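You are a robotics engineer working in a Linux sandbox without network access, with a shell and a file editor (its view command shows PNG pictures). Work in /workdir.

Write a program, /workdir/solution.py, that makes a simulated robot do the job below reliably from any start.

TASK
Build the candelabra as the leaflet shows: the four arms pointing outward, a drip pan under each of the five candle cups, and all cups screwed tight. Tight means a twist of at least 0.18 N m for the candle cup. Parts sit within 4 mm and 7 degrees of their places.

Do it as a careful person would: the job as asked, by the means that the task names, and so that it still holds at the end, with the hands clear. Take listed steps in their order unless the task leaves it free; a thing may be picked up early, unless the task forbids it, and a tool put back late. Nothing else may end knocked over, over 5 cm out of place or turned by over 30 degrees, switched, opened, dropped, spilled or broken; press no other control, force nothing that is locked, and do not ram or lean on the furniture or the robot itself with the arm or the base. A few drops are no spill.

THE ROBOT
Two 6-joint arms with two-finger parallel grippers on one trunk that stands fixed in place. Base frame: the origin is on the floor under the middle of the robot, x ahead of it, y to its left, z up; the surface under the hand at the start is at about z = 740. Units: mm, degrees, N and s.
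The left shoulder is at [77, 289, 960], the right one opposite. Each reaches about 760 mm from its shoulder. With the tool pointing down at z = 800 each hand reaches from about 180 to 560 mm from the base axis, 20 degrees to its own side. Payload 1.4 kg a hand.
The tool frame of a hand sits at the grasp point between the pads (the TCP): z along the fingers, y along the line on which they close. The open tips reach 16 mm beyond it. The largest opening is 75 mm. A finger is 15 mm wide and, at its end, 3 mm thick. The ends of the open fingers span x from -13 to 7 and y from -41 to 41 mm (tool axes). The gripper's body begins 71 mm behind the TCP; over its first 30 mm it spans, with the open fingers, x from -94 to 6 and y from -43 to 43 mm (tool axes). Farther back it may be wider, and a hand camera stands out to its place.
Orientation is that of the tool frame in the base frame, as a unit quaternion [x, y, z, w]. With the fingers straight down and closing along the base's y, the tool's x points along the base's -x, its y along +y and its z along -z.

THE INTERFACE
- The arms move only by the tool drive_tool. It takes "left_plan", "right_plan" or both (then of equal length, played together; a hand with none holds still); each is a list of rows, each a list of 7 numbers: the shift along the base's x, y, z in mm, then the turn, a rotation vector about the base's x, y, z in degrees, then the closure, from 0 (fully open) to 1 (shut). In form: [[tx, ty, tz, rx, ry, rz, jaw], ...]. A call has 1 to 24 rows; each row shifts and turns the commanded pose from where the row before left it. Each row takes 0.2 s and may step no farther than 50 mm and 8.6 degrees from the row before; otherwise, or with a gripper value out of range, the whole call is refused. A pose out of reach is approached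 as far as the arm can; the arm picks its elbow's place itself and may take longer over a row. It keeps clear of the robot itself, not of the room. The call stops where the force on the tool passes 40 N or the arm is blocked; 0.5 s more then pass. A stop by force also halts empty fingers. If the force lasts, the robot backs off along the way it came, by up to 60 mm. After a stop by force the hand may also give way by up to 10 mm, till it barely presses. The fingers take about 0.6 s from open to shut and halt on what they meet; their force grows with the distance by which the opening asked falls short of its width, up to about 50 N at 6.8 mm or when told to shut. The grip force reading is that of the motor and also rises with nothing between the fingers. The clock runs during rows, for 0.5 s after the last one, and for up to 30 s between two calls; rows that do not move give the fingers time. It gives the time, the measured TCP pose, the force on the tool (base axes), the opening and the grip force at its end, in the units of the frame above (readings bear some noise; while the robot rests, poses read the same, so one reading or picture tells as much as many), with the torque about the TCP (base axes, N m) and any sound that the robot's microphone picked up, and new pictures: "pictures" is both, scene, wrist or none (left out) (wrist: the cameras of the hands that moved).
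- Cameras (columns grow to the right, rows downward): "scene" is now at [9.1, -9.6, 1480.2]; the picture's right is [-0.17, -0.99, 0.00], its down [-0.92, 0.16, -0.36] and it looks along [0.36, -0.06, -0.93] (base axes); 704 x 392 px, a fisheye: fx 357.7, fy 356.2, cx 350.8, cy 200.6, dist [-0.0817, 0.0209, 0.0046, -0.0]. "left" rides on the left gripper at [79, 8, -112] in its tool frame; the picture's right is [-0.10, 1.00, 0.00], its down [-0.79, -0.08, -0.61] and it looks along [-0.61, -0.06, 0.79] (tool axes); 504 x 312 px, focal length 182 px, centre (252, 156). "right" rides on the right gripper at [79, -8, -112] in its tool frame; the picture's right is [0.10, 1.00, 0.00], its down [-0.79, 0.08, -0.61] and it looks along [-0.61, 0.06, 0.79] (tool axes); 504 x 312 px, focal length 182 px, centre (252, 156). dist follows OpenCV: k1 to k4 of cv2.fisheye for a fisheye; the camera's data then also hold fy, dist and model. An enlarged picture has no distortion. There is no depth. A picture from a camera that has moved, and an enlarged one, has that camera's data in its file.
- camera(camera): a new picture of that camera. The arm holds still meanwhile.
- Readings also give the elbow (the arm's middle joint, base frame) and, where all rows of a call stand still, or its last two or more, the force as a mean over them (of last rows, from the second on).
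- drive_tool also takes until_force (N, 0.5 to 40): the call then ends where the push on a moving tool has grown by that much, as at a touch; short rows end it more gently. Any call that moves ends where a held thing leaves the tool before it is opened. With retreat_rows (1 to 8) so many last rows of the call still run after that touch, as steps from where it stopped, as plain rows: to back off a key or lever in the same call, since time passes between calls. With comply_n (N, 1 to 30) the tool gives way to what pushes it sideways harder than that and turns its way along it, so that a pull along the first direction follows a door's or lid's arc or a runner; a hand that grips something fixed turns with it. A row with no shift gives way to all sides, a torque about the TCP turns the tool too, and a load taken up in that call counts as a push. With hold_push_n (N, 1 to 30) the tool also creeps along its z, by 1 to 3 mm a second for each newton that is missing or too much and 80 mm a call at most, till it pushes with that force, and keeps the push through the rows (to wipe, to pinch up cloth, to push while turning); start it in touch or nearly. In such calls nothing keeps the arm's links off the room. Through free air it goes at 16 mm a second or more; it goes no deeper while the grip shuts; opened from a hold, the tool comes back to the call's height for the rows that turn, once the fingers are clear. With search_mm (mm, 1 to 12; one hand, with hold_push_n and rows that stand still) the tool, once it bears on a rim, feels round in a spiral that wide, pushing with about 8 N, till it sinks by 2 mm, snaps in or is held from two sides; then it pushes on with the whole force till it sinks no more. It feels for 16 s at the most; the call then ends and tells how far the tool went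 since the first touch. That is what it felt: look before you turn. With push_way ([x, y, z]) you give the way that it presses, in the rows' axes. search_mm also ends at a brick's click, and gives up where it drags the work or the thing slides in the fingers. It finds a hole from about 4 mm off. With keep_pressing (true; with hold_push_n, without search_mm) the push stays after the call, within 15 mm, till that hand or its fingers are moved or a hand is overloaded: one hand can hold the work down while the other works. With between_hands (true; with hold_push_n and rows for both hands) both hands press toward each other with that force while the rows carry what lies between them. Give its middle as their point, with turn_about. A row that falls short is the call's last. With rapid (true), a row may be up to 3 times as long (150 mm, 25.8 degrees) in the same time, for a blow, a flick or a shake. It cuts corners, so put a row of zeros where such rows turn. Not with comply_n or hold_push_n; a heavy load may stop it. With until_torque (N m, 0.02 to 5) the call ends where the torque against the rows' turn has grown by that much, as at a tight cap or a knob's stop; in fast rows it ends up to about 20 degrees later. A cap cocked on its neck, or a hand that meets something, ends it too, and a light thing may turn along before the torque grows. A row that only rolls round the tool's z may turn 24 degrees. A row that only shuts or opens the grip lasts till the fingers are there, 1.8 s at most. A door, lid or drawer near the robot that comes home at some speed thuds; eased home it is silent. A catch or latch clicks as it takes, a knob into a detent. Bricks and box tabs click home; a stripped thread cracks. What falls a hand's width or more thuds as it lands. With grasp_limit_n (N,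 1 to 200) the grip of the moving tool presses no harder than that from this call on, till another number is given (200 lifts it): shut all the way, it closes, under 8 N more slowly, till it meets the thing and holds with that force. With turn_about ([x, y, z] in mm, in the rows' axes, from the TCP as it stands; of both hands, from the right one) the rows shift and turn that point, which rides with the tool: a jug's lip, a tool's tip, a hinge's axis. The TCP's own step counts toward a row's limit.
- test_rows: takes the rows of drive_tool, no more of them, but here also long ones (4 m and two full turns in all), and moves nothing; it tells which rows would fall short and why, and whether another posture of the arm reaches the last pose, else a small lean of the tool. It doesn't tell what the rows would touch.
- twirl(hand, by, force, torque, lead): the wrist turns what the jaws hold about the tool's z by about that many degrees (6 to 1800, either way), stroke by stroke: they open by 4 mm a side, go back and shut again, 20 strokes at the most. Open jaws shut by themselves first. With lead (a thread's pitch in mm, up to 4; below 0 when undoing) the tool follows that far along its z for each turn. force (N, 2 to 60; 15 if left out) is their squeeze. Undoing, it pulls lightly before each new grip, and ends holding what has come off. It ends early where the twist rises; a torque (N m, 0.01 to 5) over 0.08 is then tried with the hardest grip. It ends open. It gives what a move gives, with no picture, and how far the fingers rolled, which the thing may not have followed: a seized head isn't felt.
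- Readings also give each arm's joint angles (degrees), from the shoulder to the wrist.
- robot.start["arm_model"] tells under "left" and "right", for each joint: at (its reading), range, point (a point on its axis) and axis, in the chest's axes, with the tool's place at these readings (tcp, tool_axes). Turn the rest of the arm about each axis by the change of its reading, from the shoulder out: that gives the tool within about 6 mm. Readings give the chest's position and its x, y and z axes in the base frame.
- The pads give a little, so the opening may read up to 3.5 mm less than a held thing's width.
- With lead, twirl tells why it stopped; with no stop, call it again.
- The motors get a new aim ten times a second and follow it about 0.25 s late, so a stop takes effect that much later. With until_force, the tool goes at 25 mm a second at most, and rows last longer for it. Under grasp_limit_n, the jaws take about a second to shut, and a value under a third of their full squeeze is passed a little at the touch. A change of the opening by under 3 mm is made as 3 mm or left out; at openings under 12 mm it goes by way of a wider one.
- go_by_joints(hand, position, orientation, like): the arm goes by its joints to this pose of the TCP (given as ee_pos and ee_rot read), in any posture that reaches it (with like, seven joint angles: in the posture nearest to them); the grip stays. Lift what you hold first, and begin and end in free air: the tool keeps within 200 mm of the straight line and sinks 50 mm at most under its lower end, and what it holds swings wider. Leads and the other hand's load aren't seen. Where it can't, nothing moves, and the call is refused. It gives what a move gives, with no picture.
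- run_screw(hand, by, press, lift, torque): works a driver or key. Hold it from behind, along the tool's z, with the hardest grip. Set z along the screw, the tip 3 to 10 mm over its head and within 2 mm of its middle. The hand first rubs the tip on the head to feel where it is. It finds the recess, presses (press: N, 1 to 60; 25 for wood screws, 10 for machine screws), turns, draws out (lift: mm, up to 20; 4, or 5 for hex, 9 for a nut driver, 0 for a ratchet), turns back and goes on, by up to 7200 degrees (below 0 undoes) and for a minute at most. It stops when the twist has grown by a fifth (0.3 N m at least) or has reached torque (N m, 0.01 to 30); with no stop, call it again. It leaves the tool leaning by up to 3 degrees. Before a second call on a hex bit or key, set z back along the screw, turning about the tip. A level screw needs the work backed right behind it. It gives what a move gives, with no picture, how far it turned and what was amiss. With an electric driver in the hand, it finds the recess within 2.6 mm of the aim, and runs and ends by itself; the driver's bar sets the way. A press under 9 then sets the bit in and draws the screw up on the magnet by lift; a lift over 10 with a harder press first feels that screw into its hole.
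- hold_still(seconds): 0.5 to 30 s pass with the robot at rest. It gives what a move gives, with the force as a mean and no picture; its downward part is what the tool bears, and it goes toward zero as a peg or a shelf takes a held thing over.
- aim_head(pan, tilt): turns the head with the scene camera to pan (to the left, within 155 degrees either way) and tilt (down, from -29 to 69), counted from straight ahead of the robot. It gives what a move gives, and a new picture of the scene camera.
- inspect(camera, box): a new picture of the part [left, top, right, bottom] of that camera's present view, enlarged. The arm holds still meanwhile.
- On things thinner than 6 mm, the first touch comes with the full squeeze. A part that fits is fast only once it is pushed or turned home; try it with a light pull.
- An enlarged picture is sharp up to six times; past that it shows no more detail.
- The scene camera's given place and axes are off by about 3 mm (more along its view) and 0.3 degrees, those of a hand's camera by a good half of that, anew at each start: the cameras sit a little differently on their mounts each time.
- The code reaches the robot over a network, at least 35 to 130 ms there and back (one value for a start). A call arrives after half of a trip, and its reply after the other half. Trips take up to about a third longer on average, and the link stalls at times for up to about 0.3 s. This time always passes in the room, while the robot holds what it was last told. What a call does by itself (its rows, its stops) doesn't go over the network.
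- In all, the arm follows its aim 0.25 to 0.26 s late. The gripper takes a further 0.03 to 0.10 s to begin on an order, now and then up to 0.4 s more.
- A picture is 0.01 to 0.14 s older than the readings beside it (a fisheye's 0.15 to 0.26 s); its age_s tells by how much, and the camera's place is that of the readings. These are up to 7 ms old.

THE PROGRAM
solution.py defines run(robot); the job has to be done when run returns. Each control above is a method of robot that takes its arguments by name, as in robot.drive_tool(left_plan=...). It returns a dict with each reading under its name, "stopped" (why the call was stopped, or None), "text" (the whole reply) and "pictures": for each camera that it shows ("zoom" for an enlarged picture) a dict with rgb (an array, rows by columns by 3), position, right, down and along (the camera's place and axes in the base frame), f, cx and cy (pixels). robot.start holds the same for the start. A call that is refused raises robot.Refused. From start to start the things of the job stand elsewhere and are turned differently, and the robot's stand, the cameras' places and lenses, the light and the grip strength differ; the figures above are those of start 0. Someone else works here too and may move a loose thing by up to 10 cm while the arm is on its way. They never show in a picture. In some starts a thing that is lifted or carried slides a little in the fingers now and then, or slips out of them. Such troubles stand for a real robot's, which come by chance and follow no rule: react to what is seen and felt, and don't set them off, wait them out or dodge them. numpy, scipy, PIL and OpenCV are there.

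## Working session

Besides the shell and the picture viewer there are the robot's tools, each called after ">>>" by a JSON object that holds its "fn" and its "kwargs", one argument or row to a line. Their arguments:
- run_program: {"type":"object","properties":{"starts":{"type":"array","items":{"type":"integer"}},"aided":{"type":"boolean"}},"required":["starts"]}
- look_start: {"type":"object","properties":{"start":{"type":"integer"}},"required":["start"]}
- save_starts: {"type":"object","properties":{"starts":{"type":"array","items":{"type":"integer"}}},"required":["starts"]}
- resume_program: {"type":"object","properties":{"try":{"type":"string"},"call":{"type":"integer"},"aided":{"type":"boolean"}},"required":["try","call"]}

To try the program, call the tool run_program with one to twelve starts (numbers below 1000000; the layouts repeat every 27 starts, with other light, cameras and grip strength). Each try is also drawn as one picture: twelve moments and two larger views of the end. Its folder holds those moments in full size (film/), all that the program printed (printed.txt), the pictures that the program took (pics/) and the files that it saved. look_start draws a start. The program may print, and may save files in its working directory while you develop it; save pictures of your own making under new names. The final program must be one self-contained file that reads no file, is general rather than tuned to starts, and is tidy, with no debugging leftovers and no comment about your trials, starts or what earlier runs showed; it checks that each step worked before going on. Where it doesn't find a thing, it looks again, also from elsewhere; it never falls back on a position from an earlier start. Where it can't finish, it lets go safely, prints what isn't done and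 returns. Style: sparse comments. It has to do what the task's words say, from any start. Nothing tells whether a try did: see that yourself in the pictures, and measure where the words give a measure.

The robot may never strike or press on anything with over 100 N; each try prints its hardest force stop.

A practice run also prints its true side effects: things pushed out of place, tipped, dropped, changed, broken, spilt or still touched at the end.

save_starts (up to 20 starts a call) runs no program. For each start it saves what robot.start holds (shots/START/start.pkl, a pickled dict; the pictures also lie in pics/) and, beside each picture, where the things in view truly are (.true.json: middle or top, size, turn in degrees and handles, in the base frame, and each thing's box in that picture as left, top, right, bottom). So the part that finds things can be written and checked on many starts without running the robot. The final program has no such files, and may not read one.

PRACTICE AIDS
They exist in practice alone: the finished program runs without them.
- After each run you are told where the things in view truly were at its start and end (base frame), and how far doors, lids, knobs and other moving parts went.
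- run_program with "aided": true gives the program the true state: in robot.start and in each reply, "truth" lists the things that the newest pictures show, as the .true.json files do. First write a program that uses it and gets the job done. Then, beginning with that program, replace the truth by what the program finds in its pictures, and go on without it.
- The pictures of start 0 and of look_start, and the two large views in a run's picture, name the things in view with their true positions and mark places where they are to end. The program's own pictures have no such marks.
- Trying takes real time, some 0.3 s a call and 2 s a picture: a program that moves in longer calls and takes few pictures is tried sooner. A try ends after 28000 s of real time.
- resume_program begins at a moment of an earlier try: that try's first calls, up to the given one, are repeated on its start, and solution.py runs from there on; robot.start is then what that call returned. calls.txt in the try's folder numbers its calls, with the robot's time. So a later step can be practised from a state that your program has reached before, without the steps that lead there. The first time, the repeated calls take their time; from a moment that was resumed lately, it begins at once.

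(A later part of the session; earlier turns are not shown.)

```bash
cd /workdir/dev && cat bench.py job.py
```

```text
AREA = np.array([(x, y, TABLE) for x in (180, 470, 800) for y in (-760, 0, 760)])
PLATFORM = np.mgrid[110:161:50, -415:416:18, 865:894:28].reshape(3, -1).T.astype(float)
HEIGHTS = TABLE + np.array([0, 90, 130, 180, 230, 270, 310, 350])
# Where an idle hand may watch from: bearing, distance and height from the site, and how far it points past it.
POSTS = [(100, 260, 245, 27), (70, 260, 245, 35), (105, 310, 295, 27), (70, 310, 295, 40), (125, 310, 295, 15)]
Route = namedtuple("Route", "lack readings poses gaps", defaults=[None] * 3)


class Failed(Exception):
    pass


def placed(things):
    return [(t.shape, t.pose) for t in things]


def walls(table):
    """Points over the table's far edge, and over its side edges up to the robot."""
    corners = cv2.boxPoints(cv2.minAreaRect(table[:, :2].astype(np.float32)))
    corners[np.argsort(corners[:, 0])[:2], 0] = 100
    edges = sorted(zip(corners, np.roll(corners, 1, 0)), key=lambda e: e[0][0] + e[1][0])[1:]
    return np.array([(*p, z) for a, b in edges for p in np.linspace(a, b, 36) for z in np.arange(TABLE, TABLE + 330, 35)])


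class Space:
    """Tells how far a hand and its load would be from the points and the table."""

    def __init__(self, hand, points):
        self.load = apply(hand.held.local, hand.held.shape.cloud) if hand.held else None
        self.points, self.tree = points, cKDTree(points)

    def gap(self, at, narrow, wide, most=26):
        least = clearance(at, self.points, narrow, wide, most)
        if self.load is None:
            return least
        load = apply(at, self.load)
        return min(least, load[:, 2].min() - TABLE, self.tree.query(load, distance_upper_bound=most)[0].min())


class Bench:
    """The robot and what it knows of the table."""

    def __init__(self, robot):
        self.robot, self.belief, self.things = robot, Belief(), []
        self.hands = [Hand(robot, self.belief, side) for side in ("left", "right")]
        self.head = Body(self.belief, None, camera_pose(robot.start["pictures"]["scene"]), spread(0, 0))
        self.scene = Camera(robot, self.belief, "scene", self.head, np.eye(4), spread([2.5, 2.5, 4], 0.3))
        self.table, self.leaflet, self.fixtures, self.site = None, None, PLATFORM, np.array([345, 0, TABLE])
        self.foot = None

    def other(self, hand):
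        return self.hands[hand is self.hands[0]]

    def loose(self, *kinds):
        return [t for t in self.things if not t.parent and t.kind in (kinds or GRIPS)]

    def inside(self, p):
        """How far a point is within the table's edge."""
        return cv2.pointPolygonTest(self.table[:, :2].astype(np.float32), (float(p[0]), float(p[1])), True)

    def blind(self, points, view):
        return np.any([h.covers(points, view.at[:3, 3], h.camera is view.camera) for h in self.hands], 0)

    def picture(self, camera, points, margin):
        view = camera.view(points, margin)
        view.blind = self.blind
        return view

    def relative(self, body, other, pivot):
        h = body.twist(pivot) - other.twist(pivot)
        return h, h @ self.belief.cov @ h.T

    def match(self, view, body, group, others=(), prior=None, least=0.5):
        """Lays a body's shapes over a picture; a good fit corrects it and the camera."""
        view.at, pivot = view.camera.pose, body.centre
        h, cov = self.relative(body, view.camera, pivot)
        prior = 1.5 * cov + spread(0.4, 0.4) if prior is None else prior
        fit = locate([view], group, pivot, prior, others)
        fit.good = fit.quality > least and fit.support > 4 and fit.x @ np.linalg.solve(prior, fit.x) < 30
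        if fit.good:
            sharp = np.linalg.inv(fit.cov)
            info = sharp - np.linalg.inv(prior)
            # Errors of the shape and of the edges do not average out, least of all in depth.
            trust = 1 / (1 + np.trace(info[:3, :3]) * (0.1 ** 2 + (0.3 / view.scale(pivot)) ** 2) / 2)
            depth = np.r_[pivot - view.at[:3, 3], 0, 0, 0] * 0.2 / max(shape.radius for shape, _ in group)
            damp = trust * np.linalg.inv(np.eye(6) + trust * info @ np.outer(depth, depth))
            self.belief.update(h, damp @ info, damp @ sharp @ fit.x)
        return fit

    def see(self, view, thing, prior=None, least=0.5):
        return self.match(view, thing, placed([thing]), placed(t for t in self.things if t is not thing), prior, least).good

    def work(self):
        return [t for t in self.things if t.built]

    def see_work(self, view):
        work = self.work()
        return self.match(view, self.foot, placed(work), placed(t for t in self.things if t not in work)).good

    def shake(self):
        """Allows for the work having been jogged."""
        self.foot.loosen(spread([0.6, 0.6, 0], [0, 0, 1.5]))
        for arm in (t for t in self.work() if t.kind == "arm"):
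            arm.sit(arm.parent, arm.local)

    def find_work(self, view):
        """Finds anew how the work is turned."""
        if any(t.kind == "arm" for t in self.work()):
            doubt, start = spread([4, 4, 0.5], [0.2, 0.2, 4]), self.foot.local
            turns = [pose(rz(turn), 0) for turn in range(-30, 31, 6)]
            groups = [[(shape, start @ turn @ inv(start) @ t) for shape, t in placed(self.work())] for turn in turns]
            fits = [locate([view], group, self.foot.centre, doubt, (), 1) for group in groups]
            fit, turn = max(zip(fits, turns), key=lambda pair: pair[0].quality)
            if fit.quality > 0.45:
                self.foot.put(None, aligned(fit.move @ start @ turn, UP), doubt)
                self.see_work(view)

    def look(self, camera, thing, margin=10):
        return self.see(self.picture(camera, thing.cloud, margin), thing)

    def better_pose(self, view, thing, tries):
        """Of the tries, each a pose and a doubt, one that fits the picture clearly better than the first."""
        shape, others = thing.shape, placed(t for t in self.things if t is not thing)
        view.at = view.camera.pose
        fits = [locate([view], [(shape, t)], apply(t, shape.middle), doubt, others, 1) for t, doubt in tries]
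        ranks = np.array([fit.quality * min(1, fit.support / 15) for fit in fits])
        best = np.argmax(ranks)
        return (fits[best].move @ tries[best][0], tries[best][1]) if ranks[best] > max(0.55, ranks[0] + 0.04) else None

    def rematch(self, view, thing):
        """Tries the other ways in which a loose thing may rest about its place."""
        by_rack = any(np.linalg.norm(rack.cloud - thing.centre, axis=1).min() < 35 for rack in self.loose("rack"))
        tries = [(pose(rz(turn), [*thing.centre[:2], z]) @ rest, doubt + spread([4, 4, 1], 0)) for kind, rest, doubt, turns in USUAL + ODD
                 if kind == thing.kind for turn in turns for z in (TABLE, TABLE + 18)[:1 + by_rack]]
        if better := self.better_pose(view, thing, [(thing.pose, PROPPED), *tries]):
            thing.put(None, *better)

    def calibrate(self, hand):
        """Finds how the hand's camera sits from its view of the fingers."""
        group = [(finger(s), hand.pose @ pose(np.eye(3), [0, s * hand.width / 2, 0])) for s in (1, -1)]
        view = hand.camera.view(np.vstack([apply(t, shape.cloud) for shape, t in group]), 2)
        self.match(view, hand, group, least=0.4)

    def furnish(self, table, leaflet):
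        self.table, self.leaflet, self.fixtures = table, leaflet, np.vstack([PLATFORM, leaflet, walls(table)])
        for hand in self.hands:
            hand.chain.wall = max(400, (hand.sign * table[:, 1]).max())

    def take_stock(self, view):
        """Checks the known things against a large picture, and adds or moves them to fit it."""
        finder = Finder(view)
        if self.table is None:
            self.furnish(*finder.furniture())
        finder.prepare(self.table, self.leaflet)
        self.find_work(view)
        unseen = [t for t in self.things if not t.parent and not self.see(view, t)]
        gone = [t for t in unseen if finder.gone(t.shape, t.pose)]
        found = finder.search([(t.kind, t.pose) for t in self.things if t not in unseen])
        racks = [s.pose for s in found if s.kind == "rack"] + [t.pose for t in self.loose("rack")]
        for kind, t, doubt, _ in sorted(found, key=lambda s: -s.rank):
            if kind == "arm" and any((np.abs(apply(inv(r) @ t, SHAPES[kind].cloud)[:, :2]) < [51, 81]).all(1).any() for r in racks):
                doubt = PROPPED
            vague = doubt + spread([30, 30, 0], 0)
            alike = [u for u in unseen if u.kind == kind]
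            if sum(u.kind == kind for u in self.things) < COUNTS[kind] and not any(np.linalg.norm(u.pose[:3, 3] - t[:3, 3]) < 30 for u in alike):
                thing = Thing(self.belief, kind, t, vague)
                self.things.append(thing)
            elif alike:
                thing = min(alike, key=lambda u: np.linalg.norm(u.pose[:3, 3] - t[:3, 3]) - 100 * (u in gone))
                unseen.remove(thing)
                thing.put(None, pose(thing.pose[:3, :3], t[:3, 3]) if thing.built else t, vague)
            else:
                continue
            if not self.see(view, thing, doubt, 0.35):
                thing.put(None, thing.local, doubt)
        self.things = [t for t in self.things if t.built or t not in unseen or t not in gone]

    def survey(self):
        for hand in sorted(self.hands, key=lambda h: np.linalg.norm(h.pose[:2, 3] - self.site[:2])):
            self.retire(hand, hand.home)
        self.head.local = camera_pose(self.robot.aim_head(pan=0, tilt=60)["pictures"]["scene"])
        self.take_stock(self.scene.panorama(AREA, 4))

    def retire(self, hand, post):
        if gap_between(hand.pose, post)[0] > 20:
            other = self.other(hand)
            points = np.vstack([self.obstacles(), other.bulk(other.pose)])
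            self.run_along(hand, self.route(hand, post, points, OPEN), OPEN)

    def park(self, hand, busy=(), focus=None):
        """Sends an idle hand to a post clear of the other hand's poses, with a view of the focus past the first of them."""
        def merit(post):
            score = 0.15 * (gap_between(hand.pose, post)[0] < 20) - np.linalg.norm(post[:3, 3] - self.site) / 700
            if focus is None:
                return score
            eye, back = (post @ hand.camera.local)[:3, 3], inv(busy[0])
            hidden = np.any([crossed(hand_planes(20, 45), apply(back, focus), apply(back, eye), 3),
                             *(t.hides(focus, eye) for t in self.work())], 0)
            sideways = abs(busy[0][:3, 1] @ (focus[0] - eye)) / np.linalg.norm(focus[0] - eye)
            return score + (1 - hidden.mean()) * (1 + sideways)

        clear = []
        for turn, away, height, past in POSTS:
            post = pose(tool_rot(hand.sign * (turn + past - 180), 47), self.site + rz(hand.sign * turn) @ [away, 0, height])
            if hand.chain.room(hand.joints_for(post)) > 5 and hand_gap(post, self.fixtures, 0, OPEN) > 5:
                points = hand.bulk(post)
                clear += [post] * all(hand_gap(at, points, 0, OPEN) > 5 for at in [self.other(hand).pose, *busy])
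        self.retire(hand, max(clear, key=merit, default=hand.home))

    def obstacles(self, skip=None):
        return np.vstack([self.fixtures, *(t.cloud for t in self.things if t is not skip)])

    def low_courses(self, hand, goal):
        """Joints to pass so that a load stays low, and rises only beside the site and well within the table's edge."""
        start, bend = hand.pose, min(SWAYING + 3, hand.joints_for(goal)[2])
        spots = [self.site + radius * way for radius in (135, 175, 215) for way in SPINS[::2, :3, 0]]
        spots.sort(key=lambda p: np.hypot(*(p - start[:3, 3])[:2]) + 2 * np.hypot(*(p - goal[:3, 3])[:2]) - 4 * min(self.inside(p), 240))
        low = start[2, 3] + 20
        for spot, top in itertools.product(spots, goal[2, 3] + np.array([4, 30, 65])):
            column = hand.joints_for(np.array([pose(goal[:3, :3], [*spot[:2], z]) for z in np.linspace(low, top, 4)]))
            if hand.chain.room(column).min() > 3 and column[:, 2].min() > bend:
                yield [*hand.lifted(start, low), *column, *hand.lifted(goal, top)[::-1]]

    def courses(self, hand, goal):
        """Joints to pass on the way to the goal, the lowest ways first."""
        ends = hand.pose, goal
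        if hand.held and goal[2, 3] > hand.pose[2, 3] + 60:
            yield from itertools.islice(self.low_courses(hand, goal), 30)
        outward = [rz(bearing(t[:3, 3] - self.site - 30 * t[:3, 2]))[:, 0] for t in ends]
        for (inward, aside), height in itertools.product([(0, 0), (0.12, 0), (0, 45), (0.25, 0)], HEIGHTS):
            up, down = (hand.lifted(t, height, inward, aside * out) for t, out in zip(ends, outward))
            yield [*up, *down[::-1]]

    def route(self, hand, goal, points, opening):
        """The lowest clear way to the goal, or else the one that lacks the least room."""
        if not hand.reaches(goal):
            raise Failed("a pose was out of reach")
        end = hand.chain.solve(hand.reading_for(goal))
        start, space, best = hand.pose, Space(hand, points), Route(np.inf)
        widths = sorted([hand.width, opening or hand.width])
        first, last = space.gap(start, hand.width, hand.width), space.gap(goal, *widths)
        for course in self.courses(hand, goal):
            stops = [hand.q, *course, end]
            way = [q for a, b in zip(stops, stops[1:])
                   for q in np.linspace(a, b, int(np.linalg.norm((b - a) / [4.5, 4.5, 5, 8, 8, 8])) + 2)[1:]]
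            readings, poses, gaps, lack = [hand.chain.forward(q)[0] for q in way], [], [first], 0
            for i, (q, reading) in enumerate(zip(way, readings)):
                at = shifted(hand.error_basis(q) @ hand.error, reading[:3, 3]) @ reading
                wanted = min(25, first - 3 + 0.15 * gap_between(at, start)[0], last - 3 + 0.15 * gap_between(at, goal)[0])
                poses.append(at)
                gaps.append(space.gap(at, *(widths if i >= len(way) // 3 else [hand.width] * 2)))
                lack = max(lack, wanted - gaps[-1])
                if lack >= best.lack:
                    break
            best = min(best, Route(lack, readings, poses, np.array(gaps)), key=lambda route: route.lack)
            if lack <= 2:
                break
        return best

    def run_along(self, hand, route, opening):
        """Follows a route, the slower the less room there is."""
        pace = np.interp(ndimage.minimum_filter1d(route.gaps, 4)[1:], [8, 25], [0.2, 1])
        if hand.follow(route.readings, 45 * pace, 8.4 * pace, opening):
            raise Failed("a move was stopped")

    def travel(self, hand, goal, opening=None, onward=()):
        """Goes to the goal, with the other hand clear of the way and of the poses that follow."""
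        hand.goal = goal
        route = self.route(hand, goal, self.obstacles(hand.held), opening)
        if route.lack > 10 and route.gaps.min() < 5:
< truncated lines 273-677 >
...ee(view, t, least=0.56) for t in sorted(near, key=lambda t: -t.centre[2])]) and seen

    def measure(self, hand, seat, thing, doubt):
        """Where a thing is by its seat, as seen from two sides; None if it is not seen."""
        self.jog(thing, doubt)
        seen = [self.sight(h.camera, seat, thing) for h in (hand, self.other(hand))]
        if not all(seen):
            seen.append(self.sight(self.scene, seat, thing))
        return seat.offset(thing) if any(seen) else None

    def watch(self, hand, seat, busy):
        """Posts the other hand where it sees the seat, and finds the work with both."""
        focus = np.vstack([seat.mouth + 12 * SPINS[::4, :3, 0] + z * UP for z in (-12, 4, 14)])
        self.park(self.other(hand), busy, focus)
        self.shake()
        points = np.vstack([t.cloud for t in self.work()])
        if not any([self.see_work(self.picture(h.camera, points, 12)) for h in (self.other(hand), hand)]):
            raise Failed("the foot was not in its place")

    def join(self, seat, thing):
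        """Takes in that the seat goes along with a thing that is on it."""
        self.shake()
        thing.loosen(spread(0.5, 0.5))
        point = thing.pose[:3, 3]
        info = np.diag([6.0, 6, 0, 0, 0, 0])
        error = np.r_[apply(seat.pose, seat.offset(thing)[1] * UP) - point, 0, 0, 0]
        self.belief.update(self.relative(thing, seat.parent, point)[0], info, info @ error)

    def sink(self, hand, seat, drop):
        """Lowers a part that has gone on, to its seat or to the height drop, and works it past any snag."""
        thing = hand.held
        for circles in ((1.2, 2), (1.6, 2.4), (2, 2.8), ()):
            goal = raised(hand.pose, (drop if drop > 1 else seat.rest - 3) - seat.offset(thing)[1])
            hand.lower(goal, 6 if seat.kind == "arm" else 3.5)
            if seat.offset(thing)[1] < drop + seat.rest + 6 or not hand.gripping:
                self.join(seat, thing)
                return True
            hand.lower(raised(hand.pose, -5), circles=circles)
        return False

    def insert(self, hand, seat):
        """Brings the held part onto its seat, or as far down the rod as the hand can go."""
        thing = hand.held
        end, opening = self.ending(hand, seat.goal())
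        drop, tool = (inv(seat.pose) @ end)[2, 3], end @ inv(thing.local)

        def aim(height, nudge=0):
            t = seat.pose
            r = aligned(tool @ thing.local, t[:3, 2])[:3, :3] if thing.shape.round else t[:3, :3]
            return pose(r, apply(t, height * UP) + nudge) @ inv(thing.local)

        space = Space(hand, self.obstacles(thing))
        lookouts = [aim(seat.entry + up, out * seat.pose[:3, 0]) for up in (30, 45, 60, 75) for out in (0, 14)]
        lookouts = [t for t in lookouts if hand.reaches(raised(t, 6))] or [aim(seat.entry + 20)]
        self.travel(hand, max(lookouts, key=lambda t: space.gap(t, hand.width, hand.width, 17)), None, [tool])
        self.check_hold(hand)
        turns = (0, 25, 50) if seat.kind == "cup" else (0,)
        self.watch(hand, seat, [aim(seat.entry + 7), *(swung(tool, end, -turn) for turn in turns)])
        self.sight(hand.camera, seat)
        hand.move(aim(seat.entry + 25), aim(seat.entry + 7))
        for nudge in NUDGES:
            hand.settle(aim(seat.entry + 7), 1.5)
            self.check_hold(hand)
            if not self.measure(hand, seat, thing, spread(0.3, 0.5)):
                continue
            hand.move(aim(seat.entry + 3, nudge))
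            hand.tare()
            hand.lower(aim(max(seat.entry - 6.5, seat.rest - 0.2), nudge), circles=(2, 2.8, 3.6))
            self.shake()
            offset = self.measure(hand, seat, thing, spread(1, 2))
            if not hand.gripping:
                return opening
            if offset and offset[0] < (2.2 if seat.rest else 4.5) and offset[1] < max(seat.entry - 4, seat.rest + 1.3):
                if self.sink(hand, seat, drop):
                    return opening
            hand.relax()
            hand.move(raised(hand.pose, seat.entry + 14 - seat.offset(thing)[1]))
            self.shake()
        raise Failed(f"the {thing.kind} would not go on")

    def seated(self, hand, seat, low, high):
        """Whether the seat's thing is seen on it, between these heights."""
        self.shake()
        offset = self.measure(hand, seat, seat.thing, spread([0.5, 0.5, 3], 1.5))
        fine = offset and offset[0] < 2.5 and low < offset[1] < high and offset[2] < 7
        seat.take(seat.thing, np.clip(offset[1], 0, seat.rest) if fine else seat.rest)
        return fine

    def mount(self, hand, seat):
        """Puts the held part on its seat, lets go and checks that it is there."""
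        thing = hand.held
        try:
            opening = self.insert(hand, seat)
        except Failed:
            # What slips out right over its seat may have landed on it.
            if not hand.gripping and seat.offset(thing)[0] < 15:
                hand.held = None
                seat.take(thing, seat.rest)
            raise
        if seat.kind == "cup":
            hand.move(*(raised(swung(hand.pose, seat.pose, -deg), -0.5) for deg in range(10, 51, 10)), deg=10, rapid=True)
        rise = np.clip(seat.entry + 30 - seat.offset(thing)[1], 32, 110)
        seat.take(thing, seat.rest)
        self.release(hand, opening, rise)
        if not self.seated(hand, seat, -3, seat.rest + 2.5):
            raise Failed(f"the {thing.kind} was not seen on its seat")

    def hangs(self, seat):
        """Whether the seat's thing is seen caught above its place."""
        thing = seat.thing
        tries = [(thing.pose, spread(0.5, 0.7)), *((raised(thing.pose, h), spread(2, 5)) for h in np.arange(2, seat.entry + 4, 4))]
        for hand in self.hands:
            view = self.picture(hand.camera, np.vstack([thing.cloud, thing.cloud + seat.entry * UP]), 15)
            if better := self.better_pose(view, thing, tries):
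                thing.put(seat.parent, inv(seat.parent.pose) @ better[0], better[1])
                return self.see(view, thing)
        return False

    def remount(self, seat):
        """Takes a part that hangs above its seat off and puts it on anew."""
        thing = seat.thing
        plan = self.plan(thing, [seat.goal()])[0]
        if not plan.hand:
            raise Failed(f"the {thing.kind} could not be taken again")
        self.take(thing, plan)
        thing.built, seat.thing = False, None
        plan.hand.move(raised(plan.hand.pose, seat.entry + 25 - seat.offset(thing)[1]), mm=5)
        self.mount(plan.hand, seat)

    def confirm(self, seat):
        """Looks again, from all sides, at a part that should be on its seat, and forgets it if it is gone."""
        seat.take(seat.thing, np.clip(seat.offset(seat.thing)[1], 0, seat.rest))
        for hand in self.hands:
            self.park(hand)
        self.watch(self.hands[0], seat, [self.hands[0].pose])
        self.sight(self.scene, seat, seat.thing)
        if self.seated(self.hands[0], seat, -3, seat.rest + 3):
            return
        if not self.hangs(seat):
            self.things.remove(seat.thing)
            seat.thing = None
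            raise Failed(f"a {seat.kind} was not on its seat")
        self.remount(seat)

    def stroke(self, cup):
        """The hand and the tool poses for the longest clear turn of a cup."""
        best, points = (-np.inf, None, None), self.obstacles(cup)
        for hand, lean in itertools.product(self.hands, range(10, 41, 5)):
            first = grasp_pose(apply(cup.pose, 25 * UP), 12, aligned(np.eye(4), cup.pose[:3, 2])[:3, 1], lean)
            tools = np.array([swung(first, cup.pose, -turn) for turn in TURNS])
            fine = (hand.chain.room(hand.joints_for(tools)) > 3) & (hand.chain.room(hand.joints_for(standoff(tools, 40))) > -3)
            fine[fine] = [clearance(t, points, 29, 42) > 3 for t in tools[fine]]
            for i in np.flatnonzero(fine):
                span = 10 * (np.argmin(np.r_[np.roll(fine, -i)[:18], False]) - 1)
                score = span - 1.5 * lean - 20 * (gap_between(hand.pose, cup.pose)[0] > 150)
                if span >= 40 and score > best[0]:
                    best = score, hand, [swung(tools[i], cup.pose, -turn) for turn in np.linspace(0, span, span // 24 + 2)]
        if not best[1]:
            raise Failed("no hand could turn a cup")
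        return best[1:]

    def screw(self, seat):
        """Turns a cup down stroke by stroke and tightens it."""
        cup = seat.thing
        hand, tools = self.stroke(cup)
        centre, middle, readings = cup.centre, len(tools) // 2, []
        self.travel(hand, standoff(tools[middle], 40), 42, tools)
        self.watch(hand, seat, [tools[middle], *tools])
        if not self.measure(hand, seat, cup, spread([0, 0, 1.5], 0)):
            raise Failed("a cup was not in its place")
        hand.move(*(moved(t, cup.centre - centre) for t in tools[middle:-1]), deg=8)
        for tool in tools[::-1]:
            hand.move(moved(tool, cup.centre - centre), deg=8)
            self.look(hand.camera, cup)
            readings.insert(0, hand.reading_for(moved(tool, cup.centre - centre)))
        hand.follow(readings[:1], 8, 4)
        rows = [row_between(a, b) for a, b in zip(readings, readings[1:])]
        # The twist on an outer cup would swing its arm round, so the hand braces against that.
        brace = np.r_[BRACE * seat.parent.pose[:3, 1] * (seat.parent.kind == "arm"), 0, 0, 0]
        tight = self.drive(hand, rows, seat.offset(cup)[1], brace)
        hand.move(*(pose(t[:3, :3], hand.pose[:3, 3] + t[:3, 3] - tools[0][:3, 3]) for t in tools[1:middle + 1]), deg=8)
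        hand.move(standoff(hand.pose, 45))
        seat.take(cup, 0)
        if not self.seated(hand, seat, -2.5, 1.8) or not tight:
            raise Failed("a cup was not tight")
        if seat.parent.kind == "arm":
            self.straighten(hand, cup, moved(tools[middle], -centre))

    def skew(self, hand, arm):
        """By how many degrees an arm is seen turned against the others."""
        arms = [t for t in self.work() if t.kind == "arm"]
        self.shake()
        for camera in (self.other(hand).camera, hand.camera):
            view = self.picture(camera, np.vstack([t.cloud for t in arms]), 30)
            for thing in self.work():
                self.see(view, thing, least=0.6)
        return np.median([wrapped(4 * (bearing(arm.pose[:3, 0]) - bearing(t.pose[:3, 0]))) / 4 for t in arms if t is not arm])

    def straighten(self, hand, cup, tool):
        """Swings an arm that gave way to the twist back in its socket, holding its cup too lightly to turn it."""
        arm = cup.parent
        for _ in range(3):
            skew = self.skew(hand, arm)
            if abs(skew) < 2.7:
                break
            if hand.move(standoff(moved(tool, cup.centre), 25), moved(tool, cup.centre), mm=8):
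                raise Failed("the hand met something by a cup")
            hand.grip(0, grasp_limit_n=10)
            hand.move(swung(hand.pose, arm.pose, -skew - 2.5 * np.sign(skew)), mm=1.5)
            self.release(hand, 42, 40)

    def drive(self, hand, rows, height, brace):
        """Works the stroke from its start till the cup is tight; ends there, open."""
        span, back, squeeze = abs(np.sum(rows, 0)[5]), [], 40
        sink = np.r_[0, 0, -PITCH * span / 360, 0, 0, 0]
        for turned_by in np.arange(span, 360 * (height + 3) / PITCH + span, span):
            if hand.play([*back, SHUT, rows[0] + sink, *rows[1:]], rapid=True, grasp_limit_n=24):
                raise Failed("a stroke was stopped")
            back, left = undone(rows), height - PITCH * turned_by / 360
            if left < 1.2 and hand.torque[2] > 0.1 or left < -1:
                hand.play([*back, SHUT], rapid=True, grasp_limit_n=squeeze)
                twist = self.tighten(hand, rows, brace, 5 if squeeze < 50 else 8)
                if twist > TIGHT + 0.05 * (squeeze < 50):
                    return True
                back, squeeze = [], 60 if twist > 0.1 else squeeze
        hand.play(back, rapid=True)
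        return False

    def tighten(self, hand, rows, brace, most):
        """Turns the gripped cup in small steps, and tells by how much the twist passed that of the free hand."""
        steps, loaded, free = [row / 4 for row in rows for _ in range(4)], [0, 0], []
        steps[0] = steps[0] + brace
        while len(loaded) < min(most + 2, len(steps)) and sorted(loaded)[-2] < TIGHT + 0.09:
            hand.play([steps[len(loaded) - 2]])
            loaded.append(hand.torque[2])
        hand.grip(41)
        for step in steps[len(loaded) - 2:len(loaded)]:
            hand.play([step])
            free.append(hand.torque[2])
        hand.play(undone(steps[:len(loaded)])[1:], rapid=True)
        return sorted(loaded)[-2] - np.mean(free)

    def advance(self, seats):
        """Finishes one more of the seats."""
        seats = [seat for seat in seats if not seat.done]
        if seat := next((seat for seat in seats if seat.thing), None):
            self.confirm(seat)
        else:
            thing, seat, plan = self.choose(seats)
            self.pick(thing, plan)
            self.mount(plan.hand, seat)
        if seat.kind == "cup":
            self.screw(seat)
        seat.done = True

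    def fill(self, kind, places):
        """Fills seats, each given by its parent, its pose there and its entry."""
        seats = [Seat(kind, *place) for place in places]
        self.seats += seats
        for _ in seats:
            self.persist(self.advance, seats)
        return [seat.thing for seat in seats]

    def thread(self, kind, height):
        return self.fill(kind, [(self.foot, raised(np.eye(4), height), ROD - height)])[0]

    def build(self):
        for hand in self.hands:
            self.calibrate(hand)
        self.persist(self.begin)
        self.persist(self.bring_foot)
        self.thread("stem", 34)
        self.thread("bead", 79)
        hub = self.thread("hub", 97)
        arms = self.fill("arm", [(hub, spin @ pose(np.eye(3), [SOCKET, 0, 2]), 24) for spin in SPINS[::9]])
        self.thread("neck", 130.4)
        self.thread("pan", 166.4)
        self.thread("cup", 171.1)
        for kind, height in (("pan", 40), ("cup", 44.7)):
            self.fill(kind, [(arm, pose(np.eye(3), [STUD, 0, height]), 52 - height) for arm in arms])


def run(robot):
    job = Job(robot)
    try:
        job.build()
    except Exception as error:
        done = ["rack", "foot", *(seat.kind for seat in job.seats if seat.done)]
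        missing = ", ".join(f"{n - done.count(kind)} {kind}" for kind, n in COUNTS.items() if done.count(kind) < n)
        print(f"Not done: {error}. Still to be fitted: {missing}.")
    for hand in job.hands:
        try:
            job.empty(hand)
            job.park(hand)
        except (Failed, robot.Refused) as error:
            print(f"The {hand.side} hand is not parked: {error}.")
```

```bash
cd /workdir/dev && sed -n 265,401p bench.py
```

```text
        if hand.follow(route.readings, 45 * pace, 8.4 * pace, opening):
            raise Failed("a move was stopped")

    def travel(self, hand, goal, opening=None, onward=()):
        """Goes to the goal, with the other hand clear of the way and of the poses that follow."""
        hand.goal = goal
        route = self.route(hand, goal, self.obstacles(hand.held), opening)
        if route.lack > 10 and route.gaps.min() < 5:
            raise Failed("no way was clear")
        self.park(self.other(hand), [*route.poses, *onward])
        self.run_along(hand, route, opening)
        if not hand.settle(goal, 3, 1.5):
            raise Failed("a hand did not get to its place")

    def plan(self, thing, goals):
        """For each goal the cheapest grasp that serves both here and there."""
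        best, families, others = [Plan(np.inf)] * len(goals), grasps(thing), self.obstacles(thing)
        every = np.vstack([others, thing.cloud])
        every = every[np.linalg.norm(every - thing.centre, axis=1) < 420]
        for hand in sorted(self.hands, key=lambda h: -h.sign * thing.centre[1]):
            for cost, tools, width in families:
                start = cheapest(hand, approach(tools), cost, every, width, False, max(plan.cost for plan in best))
                for k, goal in enumerate(goals if start.opening else ()):
                    end = cheapest(hand, goal.ways @ inv(thing.pose) @ tools[0], start.cost + goal.costs, others, width, True, best[k].cost)
                    if end.opening:
                        best[k] = Plan(end.cost, hand, tools[start.index], width, start.opening, end.index)
        return best

    def ending(self, hand, goal):
        """The best way to the goal for what the hand holds: the thing's last pose, and the opening to let go with."""
        end = cheapest(hand, goal.ways @ inv(hand.held.local), goal.costs, self.obstacles(hand.held), hand.grasped, True, spare=0.1)
        if not end.opening:
            raise Failed(f"the {hand.held.kind} was badly held")
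        return goal.ways[end.index, 0], end.opening

    def jog(self, thing, doubt):
        """Allows for a thing having moved; a held one stays midway between the pads."""
        thing.loosen(doubt)
        for hand in (h for h in self.hands if h.held is thing):
            pinch, across = apply(thing.pose, hand.pinch), np.r_[hand.pose[:3, 1], 0, 0, 0]
            info = np.outer(across, across) / 0.15 ** 2
            self.belief.update(self.relative(thing, hand, pinch)[0], info, info[:, :3] @ (hand.pose[:3, 3] - pinch))

    def holds(self, hand):
        """Finds anew how the thing sits in the fingers."""
        thing = hand.held
        for camera in (hand.camera, self.other(hand).camera, self.scene) if hand.gripping else ():
            view = self.picture(camera, thing.cloud, 12)
            self.jog(thing, spread(0.7, 1.5))
            if self.see(view, thing, least=0.7):
                return True
            pinch, across = apply(thing.pose, hand.pinch), hand.pose[:3, 1]
            slides = [shifted(np.r_[0, 0, 0, np.radians(turn) * across], pinch) @ thing.pose for turn in range(-32, 33, 8)]
            if better := self.better_pose(view, thing, [(thing.pose, spread(1, 1.5)), *((t, spread(3, 4)) for t in slides)]):
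                thing.put(hand, inv(hand.pose) @ better[0], spread(2, 3))
            if self.see(view, thing):
                return True
        return False

    def check_hold(self, hand):
        if not self.holds(hand):
            raise Failed(f"the {hand.held.kind} slipped")

    def sight_loose(self, hand, thing):
        """Finds a thing and its neighbours from above it."""
        view = self.picture(hand.camera, thing.cloud, 35)
        if thing.pose[2, 2] < 0.9 or not self.see(view, thing):
            thing.loosen(spread([6, 6, 0], [0, 0, 8]))
            if not thing.built:
                self.rematch(view, thing)
            if not self.see(view, thing):
                raise Failed(f"the {thing.kind} was not in its place")
        for near in self.things:
            if near is not thing and not near.parent and np.linalg.norm(near.centre - thing.centre) < 50 + near.shape.radius:
                self.see(view, near)

    def take(self, thing, plan):
        """Shuts the fingers on a thing, guided by the hand's camera."""
        hand, then = plan.hand, thing.pose

        def grasp():
            now = thing.pose
            if thing.shape.round:
                now = aligned(pose(then[:3, :3], now[:3, 3]), now[:3, 2])
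            tool = now @ inv(then) @ plan.tool
            if gap_between(tool, plan.tool)[1] > 25 or np.isinf(effort(hand, tool[None, None], 0)):
                raise Failed(f"the {thing.kind} was turned")
            if hand_gap(tool, self.obstacles(thing), plan.opening, plan.opening) < -0.5:
                raise Failed(f"something was too near the {thing.kind}")
            return tool

        self.travel(hand, standoff(plan.tool), plan.opening, [plan.tool])
        self.sight_loose(hand, thing)
        stopped = hand.move(standoff(grasp(), 45), standoff(grasp(), 18))
        if not self.look(hand.camera, thing, 12):
            self.sight_loose(hand, thing)
        if stopped or hand.move(standoff(grasp(), 14), grasp(), mm=6) or not hand.settle(grasp(), 1.2, 1):
            raise Failed(f"the hand met something by the {thing.kind}")
        local, hand.found = inv(hand.pose) @ thing.pose, thing.pose[:3, :3]
        hand.pinch = apply(inv(thing.pose) @ grasp(), 8 * UP)
        hand.grip(0, grasp_limit_n=200)
        if not -4.5 < hand.width - plan.width < 3:
            hand.grip(plan.opening)
            raise Failed(f"the fingers missed the {thing.kind}")
        thing.put(hand, local, spread([1.2, 1, 1.2], [1.5, 3, 1.5]))
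        hand.held, hand.grasped = thing, plan.width

    def pick(self, thing, plan):
        self.take(thing, plan)
        plan.hand.move(raised(plan.hand.pose, 14), standoff(plan.hand.pose))
        self.check_hold(plan.hand)

    def release(self, hand, opening, rise):
        hand.held = None
        hand.grip(opening)
        hand.move(raised(hand.pose, rise), mm=16)

    def stand(self, hand, opening):
        """Lets go of a thing that rests on the table, and checks that it stays."""
        thing = hand.held
        local = moved(levelled(thing.shape, thing.pose[:3, :3]), [*thing.centre[:2], TABLE])
        thing.put(None, local, ON_TABLE if local[2, 2] > 0.9 else LYING)
        self.release(hand, opening, 50)
        if not self.look(hand.camera, thing, 20):
            raise Failed(f"the {thing.kind} did not stay where it was put")

    def put_down(self, hand, goal):
        """Sets the held thing on the table; by touch alone if it has turned in the fingers."""
        spot, opening = self.ending(hand, goal)
        self.travel(hand, raised(spot, 55) @ inv(hand.held.local))
        if self.holds(hand) and gap_between(hand.held.pose, spot)[1] < 20:
            hand.settle(raised(spot, 6) @ inv(hand.held.local), 1.5, 0.5)
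        hand.tare()
        hand.lower(raised(hand.pose, TABLE - 6 - hand.held.cloud[:, 2].min()))
        if not hand.gripping:
            raise Failed(f"the {hand.held.kind} slipped")
        self.stand(hand, opening)
```

```bash
cd /workdir/dev && sed -n 1,280p job.py
```

```text
# How much room the building needs round the foot's axis while a part of each kind is still to be fetched.
ELBOW_ROOM = {"stem": 80, "bead": 80, "hub": 80, "arm": 95, "neck": 120, "pan": 120, "cup": 120, "rack": 70}
NUDGES = 1.8 * np.array([0 * X, 0 * X, X, -X, Y, -Y])
PITCH, TIGHT, BRACE = 1.0, 0.21, 3.5
AWKWARD, ATTEMPTS, SHOVE = 30, 7, 70
SHUT = np.zeros(7)


def undone(rows):
    """Rows that let go of a cup and turn back."""
    return [np.r_[np.zeros(6), 41], *(-row for row in rows[::-1]), np.zeros(6)]


@contextmanager
def supposed(thing, local):
    kept, thing.local = thing.local, local
    yield
    thing.local = kept


class Job(Bench):
    def __init__(self, robot):
        super().__init__(robot)
        self.seats = []

    def persist(self, step, *arguments):
        """Repeats a step, taking stock anew after each trouble."""
        for attempt in itertools.count():
            try:
                if attempt:
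                    self.recover()
                return step(*arguments)
            except (Failed, self.robot.Refused):
                if attempt == ATTEMPTS:
                    raise
                for hand in self.hands:
                    hand.spurned.append(hand.goal)
                    hand.goal = np.eye(4)

    def empty(self, hand):
        """Sets down what the hand still holds, the way up that it was found."""
        thing = hand.held
        if thing and thing.built:
            self.stand(hand, 30)
        elif thing and hand.gripping:
            hand.move(raised(hand.pose, 20))
            self.put_down(hand, self.free_spots(thing, hand.found))
        elif thing:
            hand.held = None
            self.things.remove(thing)

    def recover(self):
        for hand in self.hands:
            self.empty(hand)
        for seat in self.seats:
            if seat.done:
                seat.take(seat.thing, 0)
        self.survey()

    def find(self, kind):
        """The loose parts of a kind; looks again, also from the hands, if there are none."""
        for hand in [None, *self.hands]:
            if self.loose(kind):
                break
            if hand:
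                self.park(hand)
                view = hand.camera.panorama(AREA, 3)
                view.blind = self.blind
                self.take_stock(view)
            else:
                self.survey()
        if not self.loose(kind):
            raise Failed(f"no {kind} was found")
        return self.loose(kind)

    def begin(self):
        self.foot = self.find("foot")[0]
        self.foot.built = True
        self.site = min((np.array([x, y, TABLE]) for x in range(300, 600, 15) for y in range(-105, 106, 15)), key=self.site_cost)
        for hand in self.hands:
            self.park(hand)
            if not self.look(hand.camera, self.foot, 70):
                raise Failed("the foot was not in its place")
            for thing in sorted(self.loose(), key=lambda t: np.linalg.norm(t.centre - self.site - [60, 0, 0]))[:6]:
                self.look(hand.camera, thing, 25)

    def intrudes(self, points, kind, site):
        """Which points are in the way of the foot going to the site, or of the building there."""
        start, p = self.foot.pose[:2, 3] - site[:2], points[:, :2] - site[:2]
        along = np.clip(p @ start / (start @ start + 1e-6), 0, 1)[:, None] * start
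        ahead = p @ start < start @ start
        return (np.linalg.norm(p, axis=1) < ELBOW_ROOM[kind]) | ahead & (np.linalg.norm(p - along, axis=1) < 70)

    def in_the_way(self, site):
        return [t for t in self.loose(*ELBOW_ROOM) if self.intrudes(t.cloud, t.kind, site).any()]

    def site_cost(self, site):
        """Weighs the reach to the far cups against the parts that would have to be moved."""
        reach = max(np.linalg.norm(site[:2] + [54, 54 * h.sign] - h.chain.point[0, :2]) for h in self.hands)
        moves = sum({"rack": 100, "arm": 3}.get(t.kind, 1.2) for t in self.in_the_way(site))
        cramped = max(0, 200 - np.linalg.norm(self.fixtures - site - 100 * UP, axis=1).min()) / 10
        brink = max(0, 68 - self.inside(site)) + max(0, 130 - self.inside(site)) / 35
        return moves + cramped + brink + (max(0, reach - 420) / 32) ** 2 + abs(site[1]) / 80

    def stretch(self, points):
        """How far the points are from where a hand works best."""
        reach = np.min([np.linalg.norm(points[..., :2] - h.chain.point[0, :2], axis=-1) for h in self.hands], 0)
        return np.maximum(np.abs(reach - 350) - 60, 0)

    def free_spots(self, thing, r, away=None):
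        """A goal of places, well away from everything else, for the thing to rest that way up."""
        grid = np.mgrid[230:660:20, -520:521:20, TABLE:TABLE + 1].reshape(3, -1).T
        rest = levelled(thing.shape, r)
        radius = np.linalg.norm(apply(rest, thing.shape.cloud)[:, :2], axis=1).max()
        free = cKDTree(self.obstacles(thing)[:, :2]).query(grid[:, :2])[0] - radius
        inside = np.array([self.inside(p) for p in grid]) - radius
        fine = (free > 22) & (inside > 25)
        for shift in radius * SPINS[::6, :3, 0]:
            fine &= ~self.intrudes(grid + 1.3 * shift, "pan", self.site)
        if away:
            fine &= np.linalg.norm(grid - away.centre, axis=1) > 190
        costs = 150 / np.clip([free, inside], 1, 70).min(0) + self.stretch(grid) / 25 + np.linalg.norm(grid - thing.centre, axis=1) / 150
        best = []
        for i in np.flatnonzero(fine)[np.argsort(costs[fine])]:
            if len(best) < 24 and all(np.linalg.norm(grid[i] - grid[k]) > 50 for k in best):
                best.append(i)
        if not best:
            raise Failed("the table had no free spot")
        ways = [[moved(spin @ rest, grid[i] + h * UP) for h in (0, 25, 55)] for i in best for spin in SPINS]
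        return Goal(np.array(ways), np.repeat(costs[best], len(SPINS)))

    def clear_away(self, things, away=None):
        """Moves the first of the things that can be taken to a free spot."""
        for thing in things:
            goal = self.free_spots(thing, thing.pose[:3, :3], away)
            plan = self.plan(thing, [goal])[0]
            if plan.hand:
                self.pick(thing, plan)
                self.put_down(plan.hand, goal)
                return True
        return False

    def pushes(self, thing):
        """Ways to push a thing to where it has more room: a cost, where the fingertips start, and their stroke."""
        cloud, tree, found = thing.cloud - thing.centre * [1, 1, 0], cKDTree(self.obstacles(thing)[:, :2]), []
        tall = cloud[:, 2].max() - TABLE
        gap = min(tree.query(thing.cloud[:, :2])[0].min(), 8) - 2
        for way, side in SPINS[::3, :3, :2].transpose(0, 2, 1):
            gaps = [tree.query((thing.cloud + s * way)[:, :2])[0].min() for s in np.linspace(0, SHOVE, 8)]
            end = thing.centre + SHOVE * way
            if min(gaps) > gap and self.inside(end) > thing.shape.radius + 15:
                cost = (self.stretch(end) - min(gaps[-1], 80) + max(0, 170 - np.linalg.norm(end - self.site))) / 5
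                for offset in (0, -0.4 * thing.shape.radius, 0.4 * thing.shape.radius):
                    back = 12 + tall - (cloud[np.abs(cloud @ side - offset) < 16] @ way).min()
                    found.append((cost + abs(offset) / 4, thing.centre + offset * side - back * way, (SHOVE + 8 + tall) * way))
        return sorted(found, key=lambda push: push[0])

    def shove(self, thing):
        """Pushes a thing along the table with the fingertips."""
        tips = np.array([pose(tool_rot(heading, lean), 0) for heading in TURNS[::2] for lean in (0, 15, 30, 45)])
        tips[:, :3, 3] = [[0, 0, TABLE + 3 - hand_corners(t, 0)[:, 2].min()] - 15 * t[:3, 2] * [1, 1, 0] for t in tips]
        best, others, centre = Plan(np.inf), self.obstacles(thing), thing.centre
        for (cost, start, stroke), hand in itertools.product(self.pushes(thing), self.hands):
            down = approach(moved(tips, start * [1, 1, 0]))
            ways = np.concatenate([down[:, ::-1], moved(down[:, :1], stroke / 2), moved(down, stroke)], 1)
            choice = cheapest(hand, ways, np.full(len(ways), cost), others, 0, False, best.cost)
            if choice.opening:
                best = Plan(choice.cost, hand, ways[choice.index], opening=choice.opening)
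        if best.hand:
            self.travel(best.hand, best.tool[0], best.opening, best.tool)
            self.sight_loose(best.hand, thing)
            way = moved(best.tool, (thing.centre - centre) * [1, 1, 0])
            best.hand.move(*way[1:4], mm=8)
            best.hand.settle(way[3], 1.5)
            best.hand.move(way[5], mm=5, until_force=12)
            best.hand.move(standoff(best.hand.pose))
            thing.put(None, moved(thing.pose, way[5, :3, 3] - way[3, :3, 3]), LYING)
            self.survey()
        return best.hand

    def make_room(self, thing):
        """Moves a neighbour away from a thing that cannot be taken, or else pushes the thing itself."""
        near = sorted((t for t in self.loose() if t is not thing and not t.built), key=lambda t: np.linalg.norm(t.centre - thing.centre))
        near = [t for t in near if np.linalg.norm(t.centre - thing.centre) < 150]
        fallen = thing.pose[2, 2] < 0.9
        if not (fallen and self.shove(thing) or self.clear_away(near, thing) or not fallen and self.shove(thing)):
            raise Failed(f"the {thing.kind} could not be taken")

    def bring_foot(self):
        """Clears the site and slides the foot there by its rod."""
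        foot = self.foot
        while things := [t for t in self.in_the_way(self.site) if t.kind != "rack"]:
            if not self.clear_away(things):
                self.make_room(things[0])
        if np.linalg.norm(foot.pose[:3, 3] - self.site) > 18:
            ways = [[pose(rz(turn) @ foot.pose[:3, :3], self.site + h * UP) for h in (0, 50)] for turn in TURNS]
            goal = Goal(np.array(ways), np.abs(wrapped(TURNS)) / 30)
            plan = self.plan(foot, [goal])[0]
            if not plan.hand:
                raise Failed("the foot could not be reached")
            hand = plan.hand
            self.take(foot, plan)
            start, end = hand.pose, self.ending(hand, goal)[0]
            turn = wrapped(bearing(end[:3, 0]) - bearing(foot.pose[:3, 0]))
            way = [moved(swung(start, foot.pose, s * turn), s * (self.site - foot.pose[:3, 3]) * [1, 1, 0] + 5 * UP)
                   for s in np.linspace(0, 1, 8)]
            hand.tare()
            hand.move(*way, raised(way[-1], -5), mm=8)
            hand.relax()
            self.stand(hand, 30)
            if np.linalg.norm(foot.pose[:3, 3] - self.site) > 25:
                raise Failed("the foot did not get to the site")
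        self.site = foot.pose[:3, 3].copy()

    def stopovers(self, thing, r, goal, bound):
        """Free spots for a thing that way up, weighed by how well it could go on from there to the goal."""
        spots, others = self.free_spots(thing, r), self.obstacles(thing)
        onward, first = np.full(len(spots.costs), np.inf), spots.ways[0, 0]
        with supposed(thing, first):
            families = grasps(thing)
        for hand, (cost, tools, width) in itertools.product(self.hands, families):
            grip = inv(first) @ tools[0]
            end = cheapest(hand, goal.ways @ grip, cost + goal.costs, others, width, True, bound)
            if end.opening:
                onward = np.minimum(onward, end.cost + effort(hand, approach(spots.ways[:, 0] @ grip)))
        if thing.shape.round and first[2, 2] > 0.9:
            onward = onward.reshape(-1, len(SPINS)).min(1).repeat(len(SPINS))
        return spots.ways[np.isfinite(onward)], (spots.costs + onward)[np.isfinite(onward)]

    def relay(self, thing, goal, ups, bound):
        """Sets a thing down, one of these ways up, so that it can be taken for the goal at less than that cost."""
        ways, costs = map(np.concatenate, zip(*(self.stopovers(thing, r, goal, bound) for r in ups)))
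        for _ in range(12):
            plan = self.plan(thing, [Goal(ways, costs)])[0] if len(ways) else Plan(np.inf)
            if not plan.hand:
                break
            spot = ways[plan.index, 0]
            mm, deg = np.array([gap_between(way[0], spot) for way in ways]).T
            with supposed(thing, spot):
                onward = self.plan(thing, [goal])[0].cost
            if onward < bound:
                self.pick(thing, plan)
                self.put_down(plan.hand, Goal(ways[(mm < 25) & (deg < 15)], costs[(mm < 25) & (deg < 15)]))
                return True
            ways, costs = ways[mm > 45], costs[mm > 45]
        return False

    def prepare(self, thing, goal, cost):
        """Moves a thing to where it is easier to take for the goal; a fallen one may first have to be stood up."""
        up, r = np.eye(3), thing.pose[:3, :3]
        if self.relay(thing, goal, [up] if r[2, 2] > 0.9 else [up, r], min(AWKWARD, cost - 5)):
            return True
        side = r if r[2, 2] > -0.8 else resting(thing.kind, [0, 1, 0])[:3, :3]
        return r[2, 2] < 0.9 and cost > 1.5 * AWKWARD and self.relay(thing, self.free_spots(thing, up), [side], 2 * AWKWARD)

    def choose(self, seats):
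        """The part, seat and grasp to go on with, so that the other seats stay easy to fill."""
        for _ in range(7):
            things, goals = self.find(seats[0].kind), [seat.goal() for seat in seats]
            plans = [self.plan(thing, goals) for thing in things]
            costs = np.array([[plan.cost for plan in row] for row in plans])
            i, k = min(zip(*linear_sum_assignment(np.minimum(costs, 60))), key=lambda pair: costs[pair])
            if costs[i, k] < AWKWARD or not self.prepare(things[i], goals[k], costs[i, k]):
                if plans[i][k].hand:
                    return things[i], seats[k], plans[i][k]
                self.make_room(things[i])
        raise Failed(f"no grasp served for a {seats[0].kind}")

    def sight(self, camera, seat, thing=None):
        """Looks at a seat, and in the same picture at a thing by it."""
        view = self.picture(camera, np.vstack([seat.mouth, seat.mouth - 25 * UP, *([thing.cloud] if thing else [])]), 25)
        near = [t for t in self.work() if t is not thing and np.linalg.norm(t.cloud - seat.mouth, axis=1).min() < 22]
        seen = not thing or self.see(view, thing, least=0.56)
        return any([self.see(view, t, least=0.56) for t in sorted(near, key=lambda t: -t.centre[2])]) and seen

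    def measure(self, hand, seat, thing, doubt):
        """Where a thing is by its seat, as seen from two sides; None if it is not seen."""
        self.jog(thing, doubt)
```

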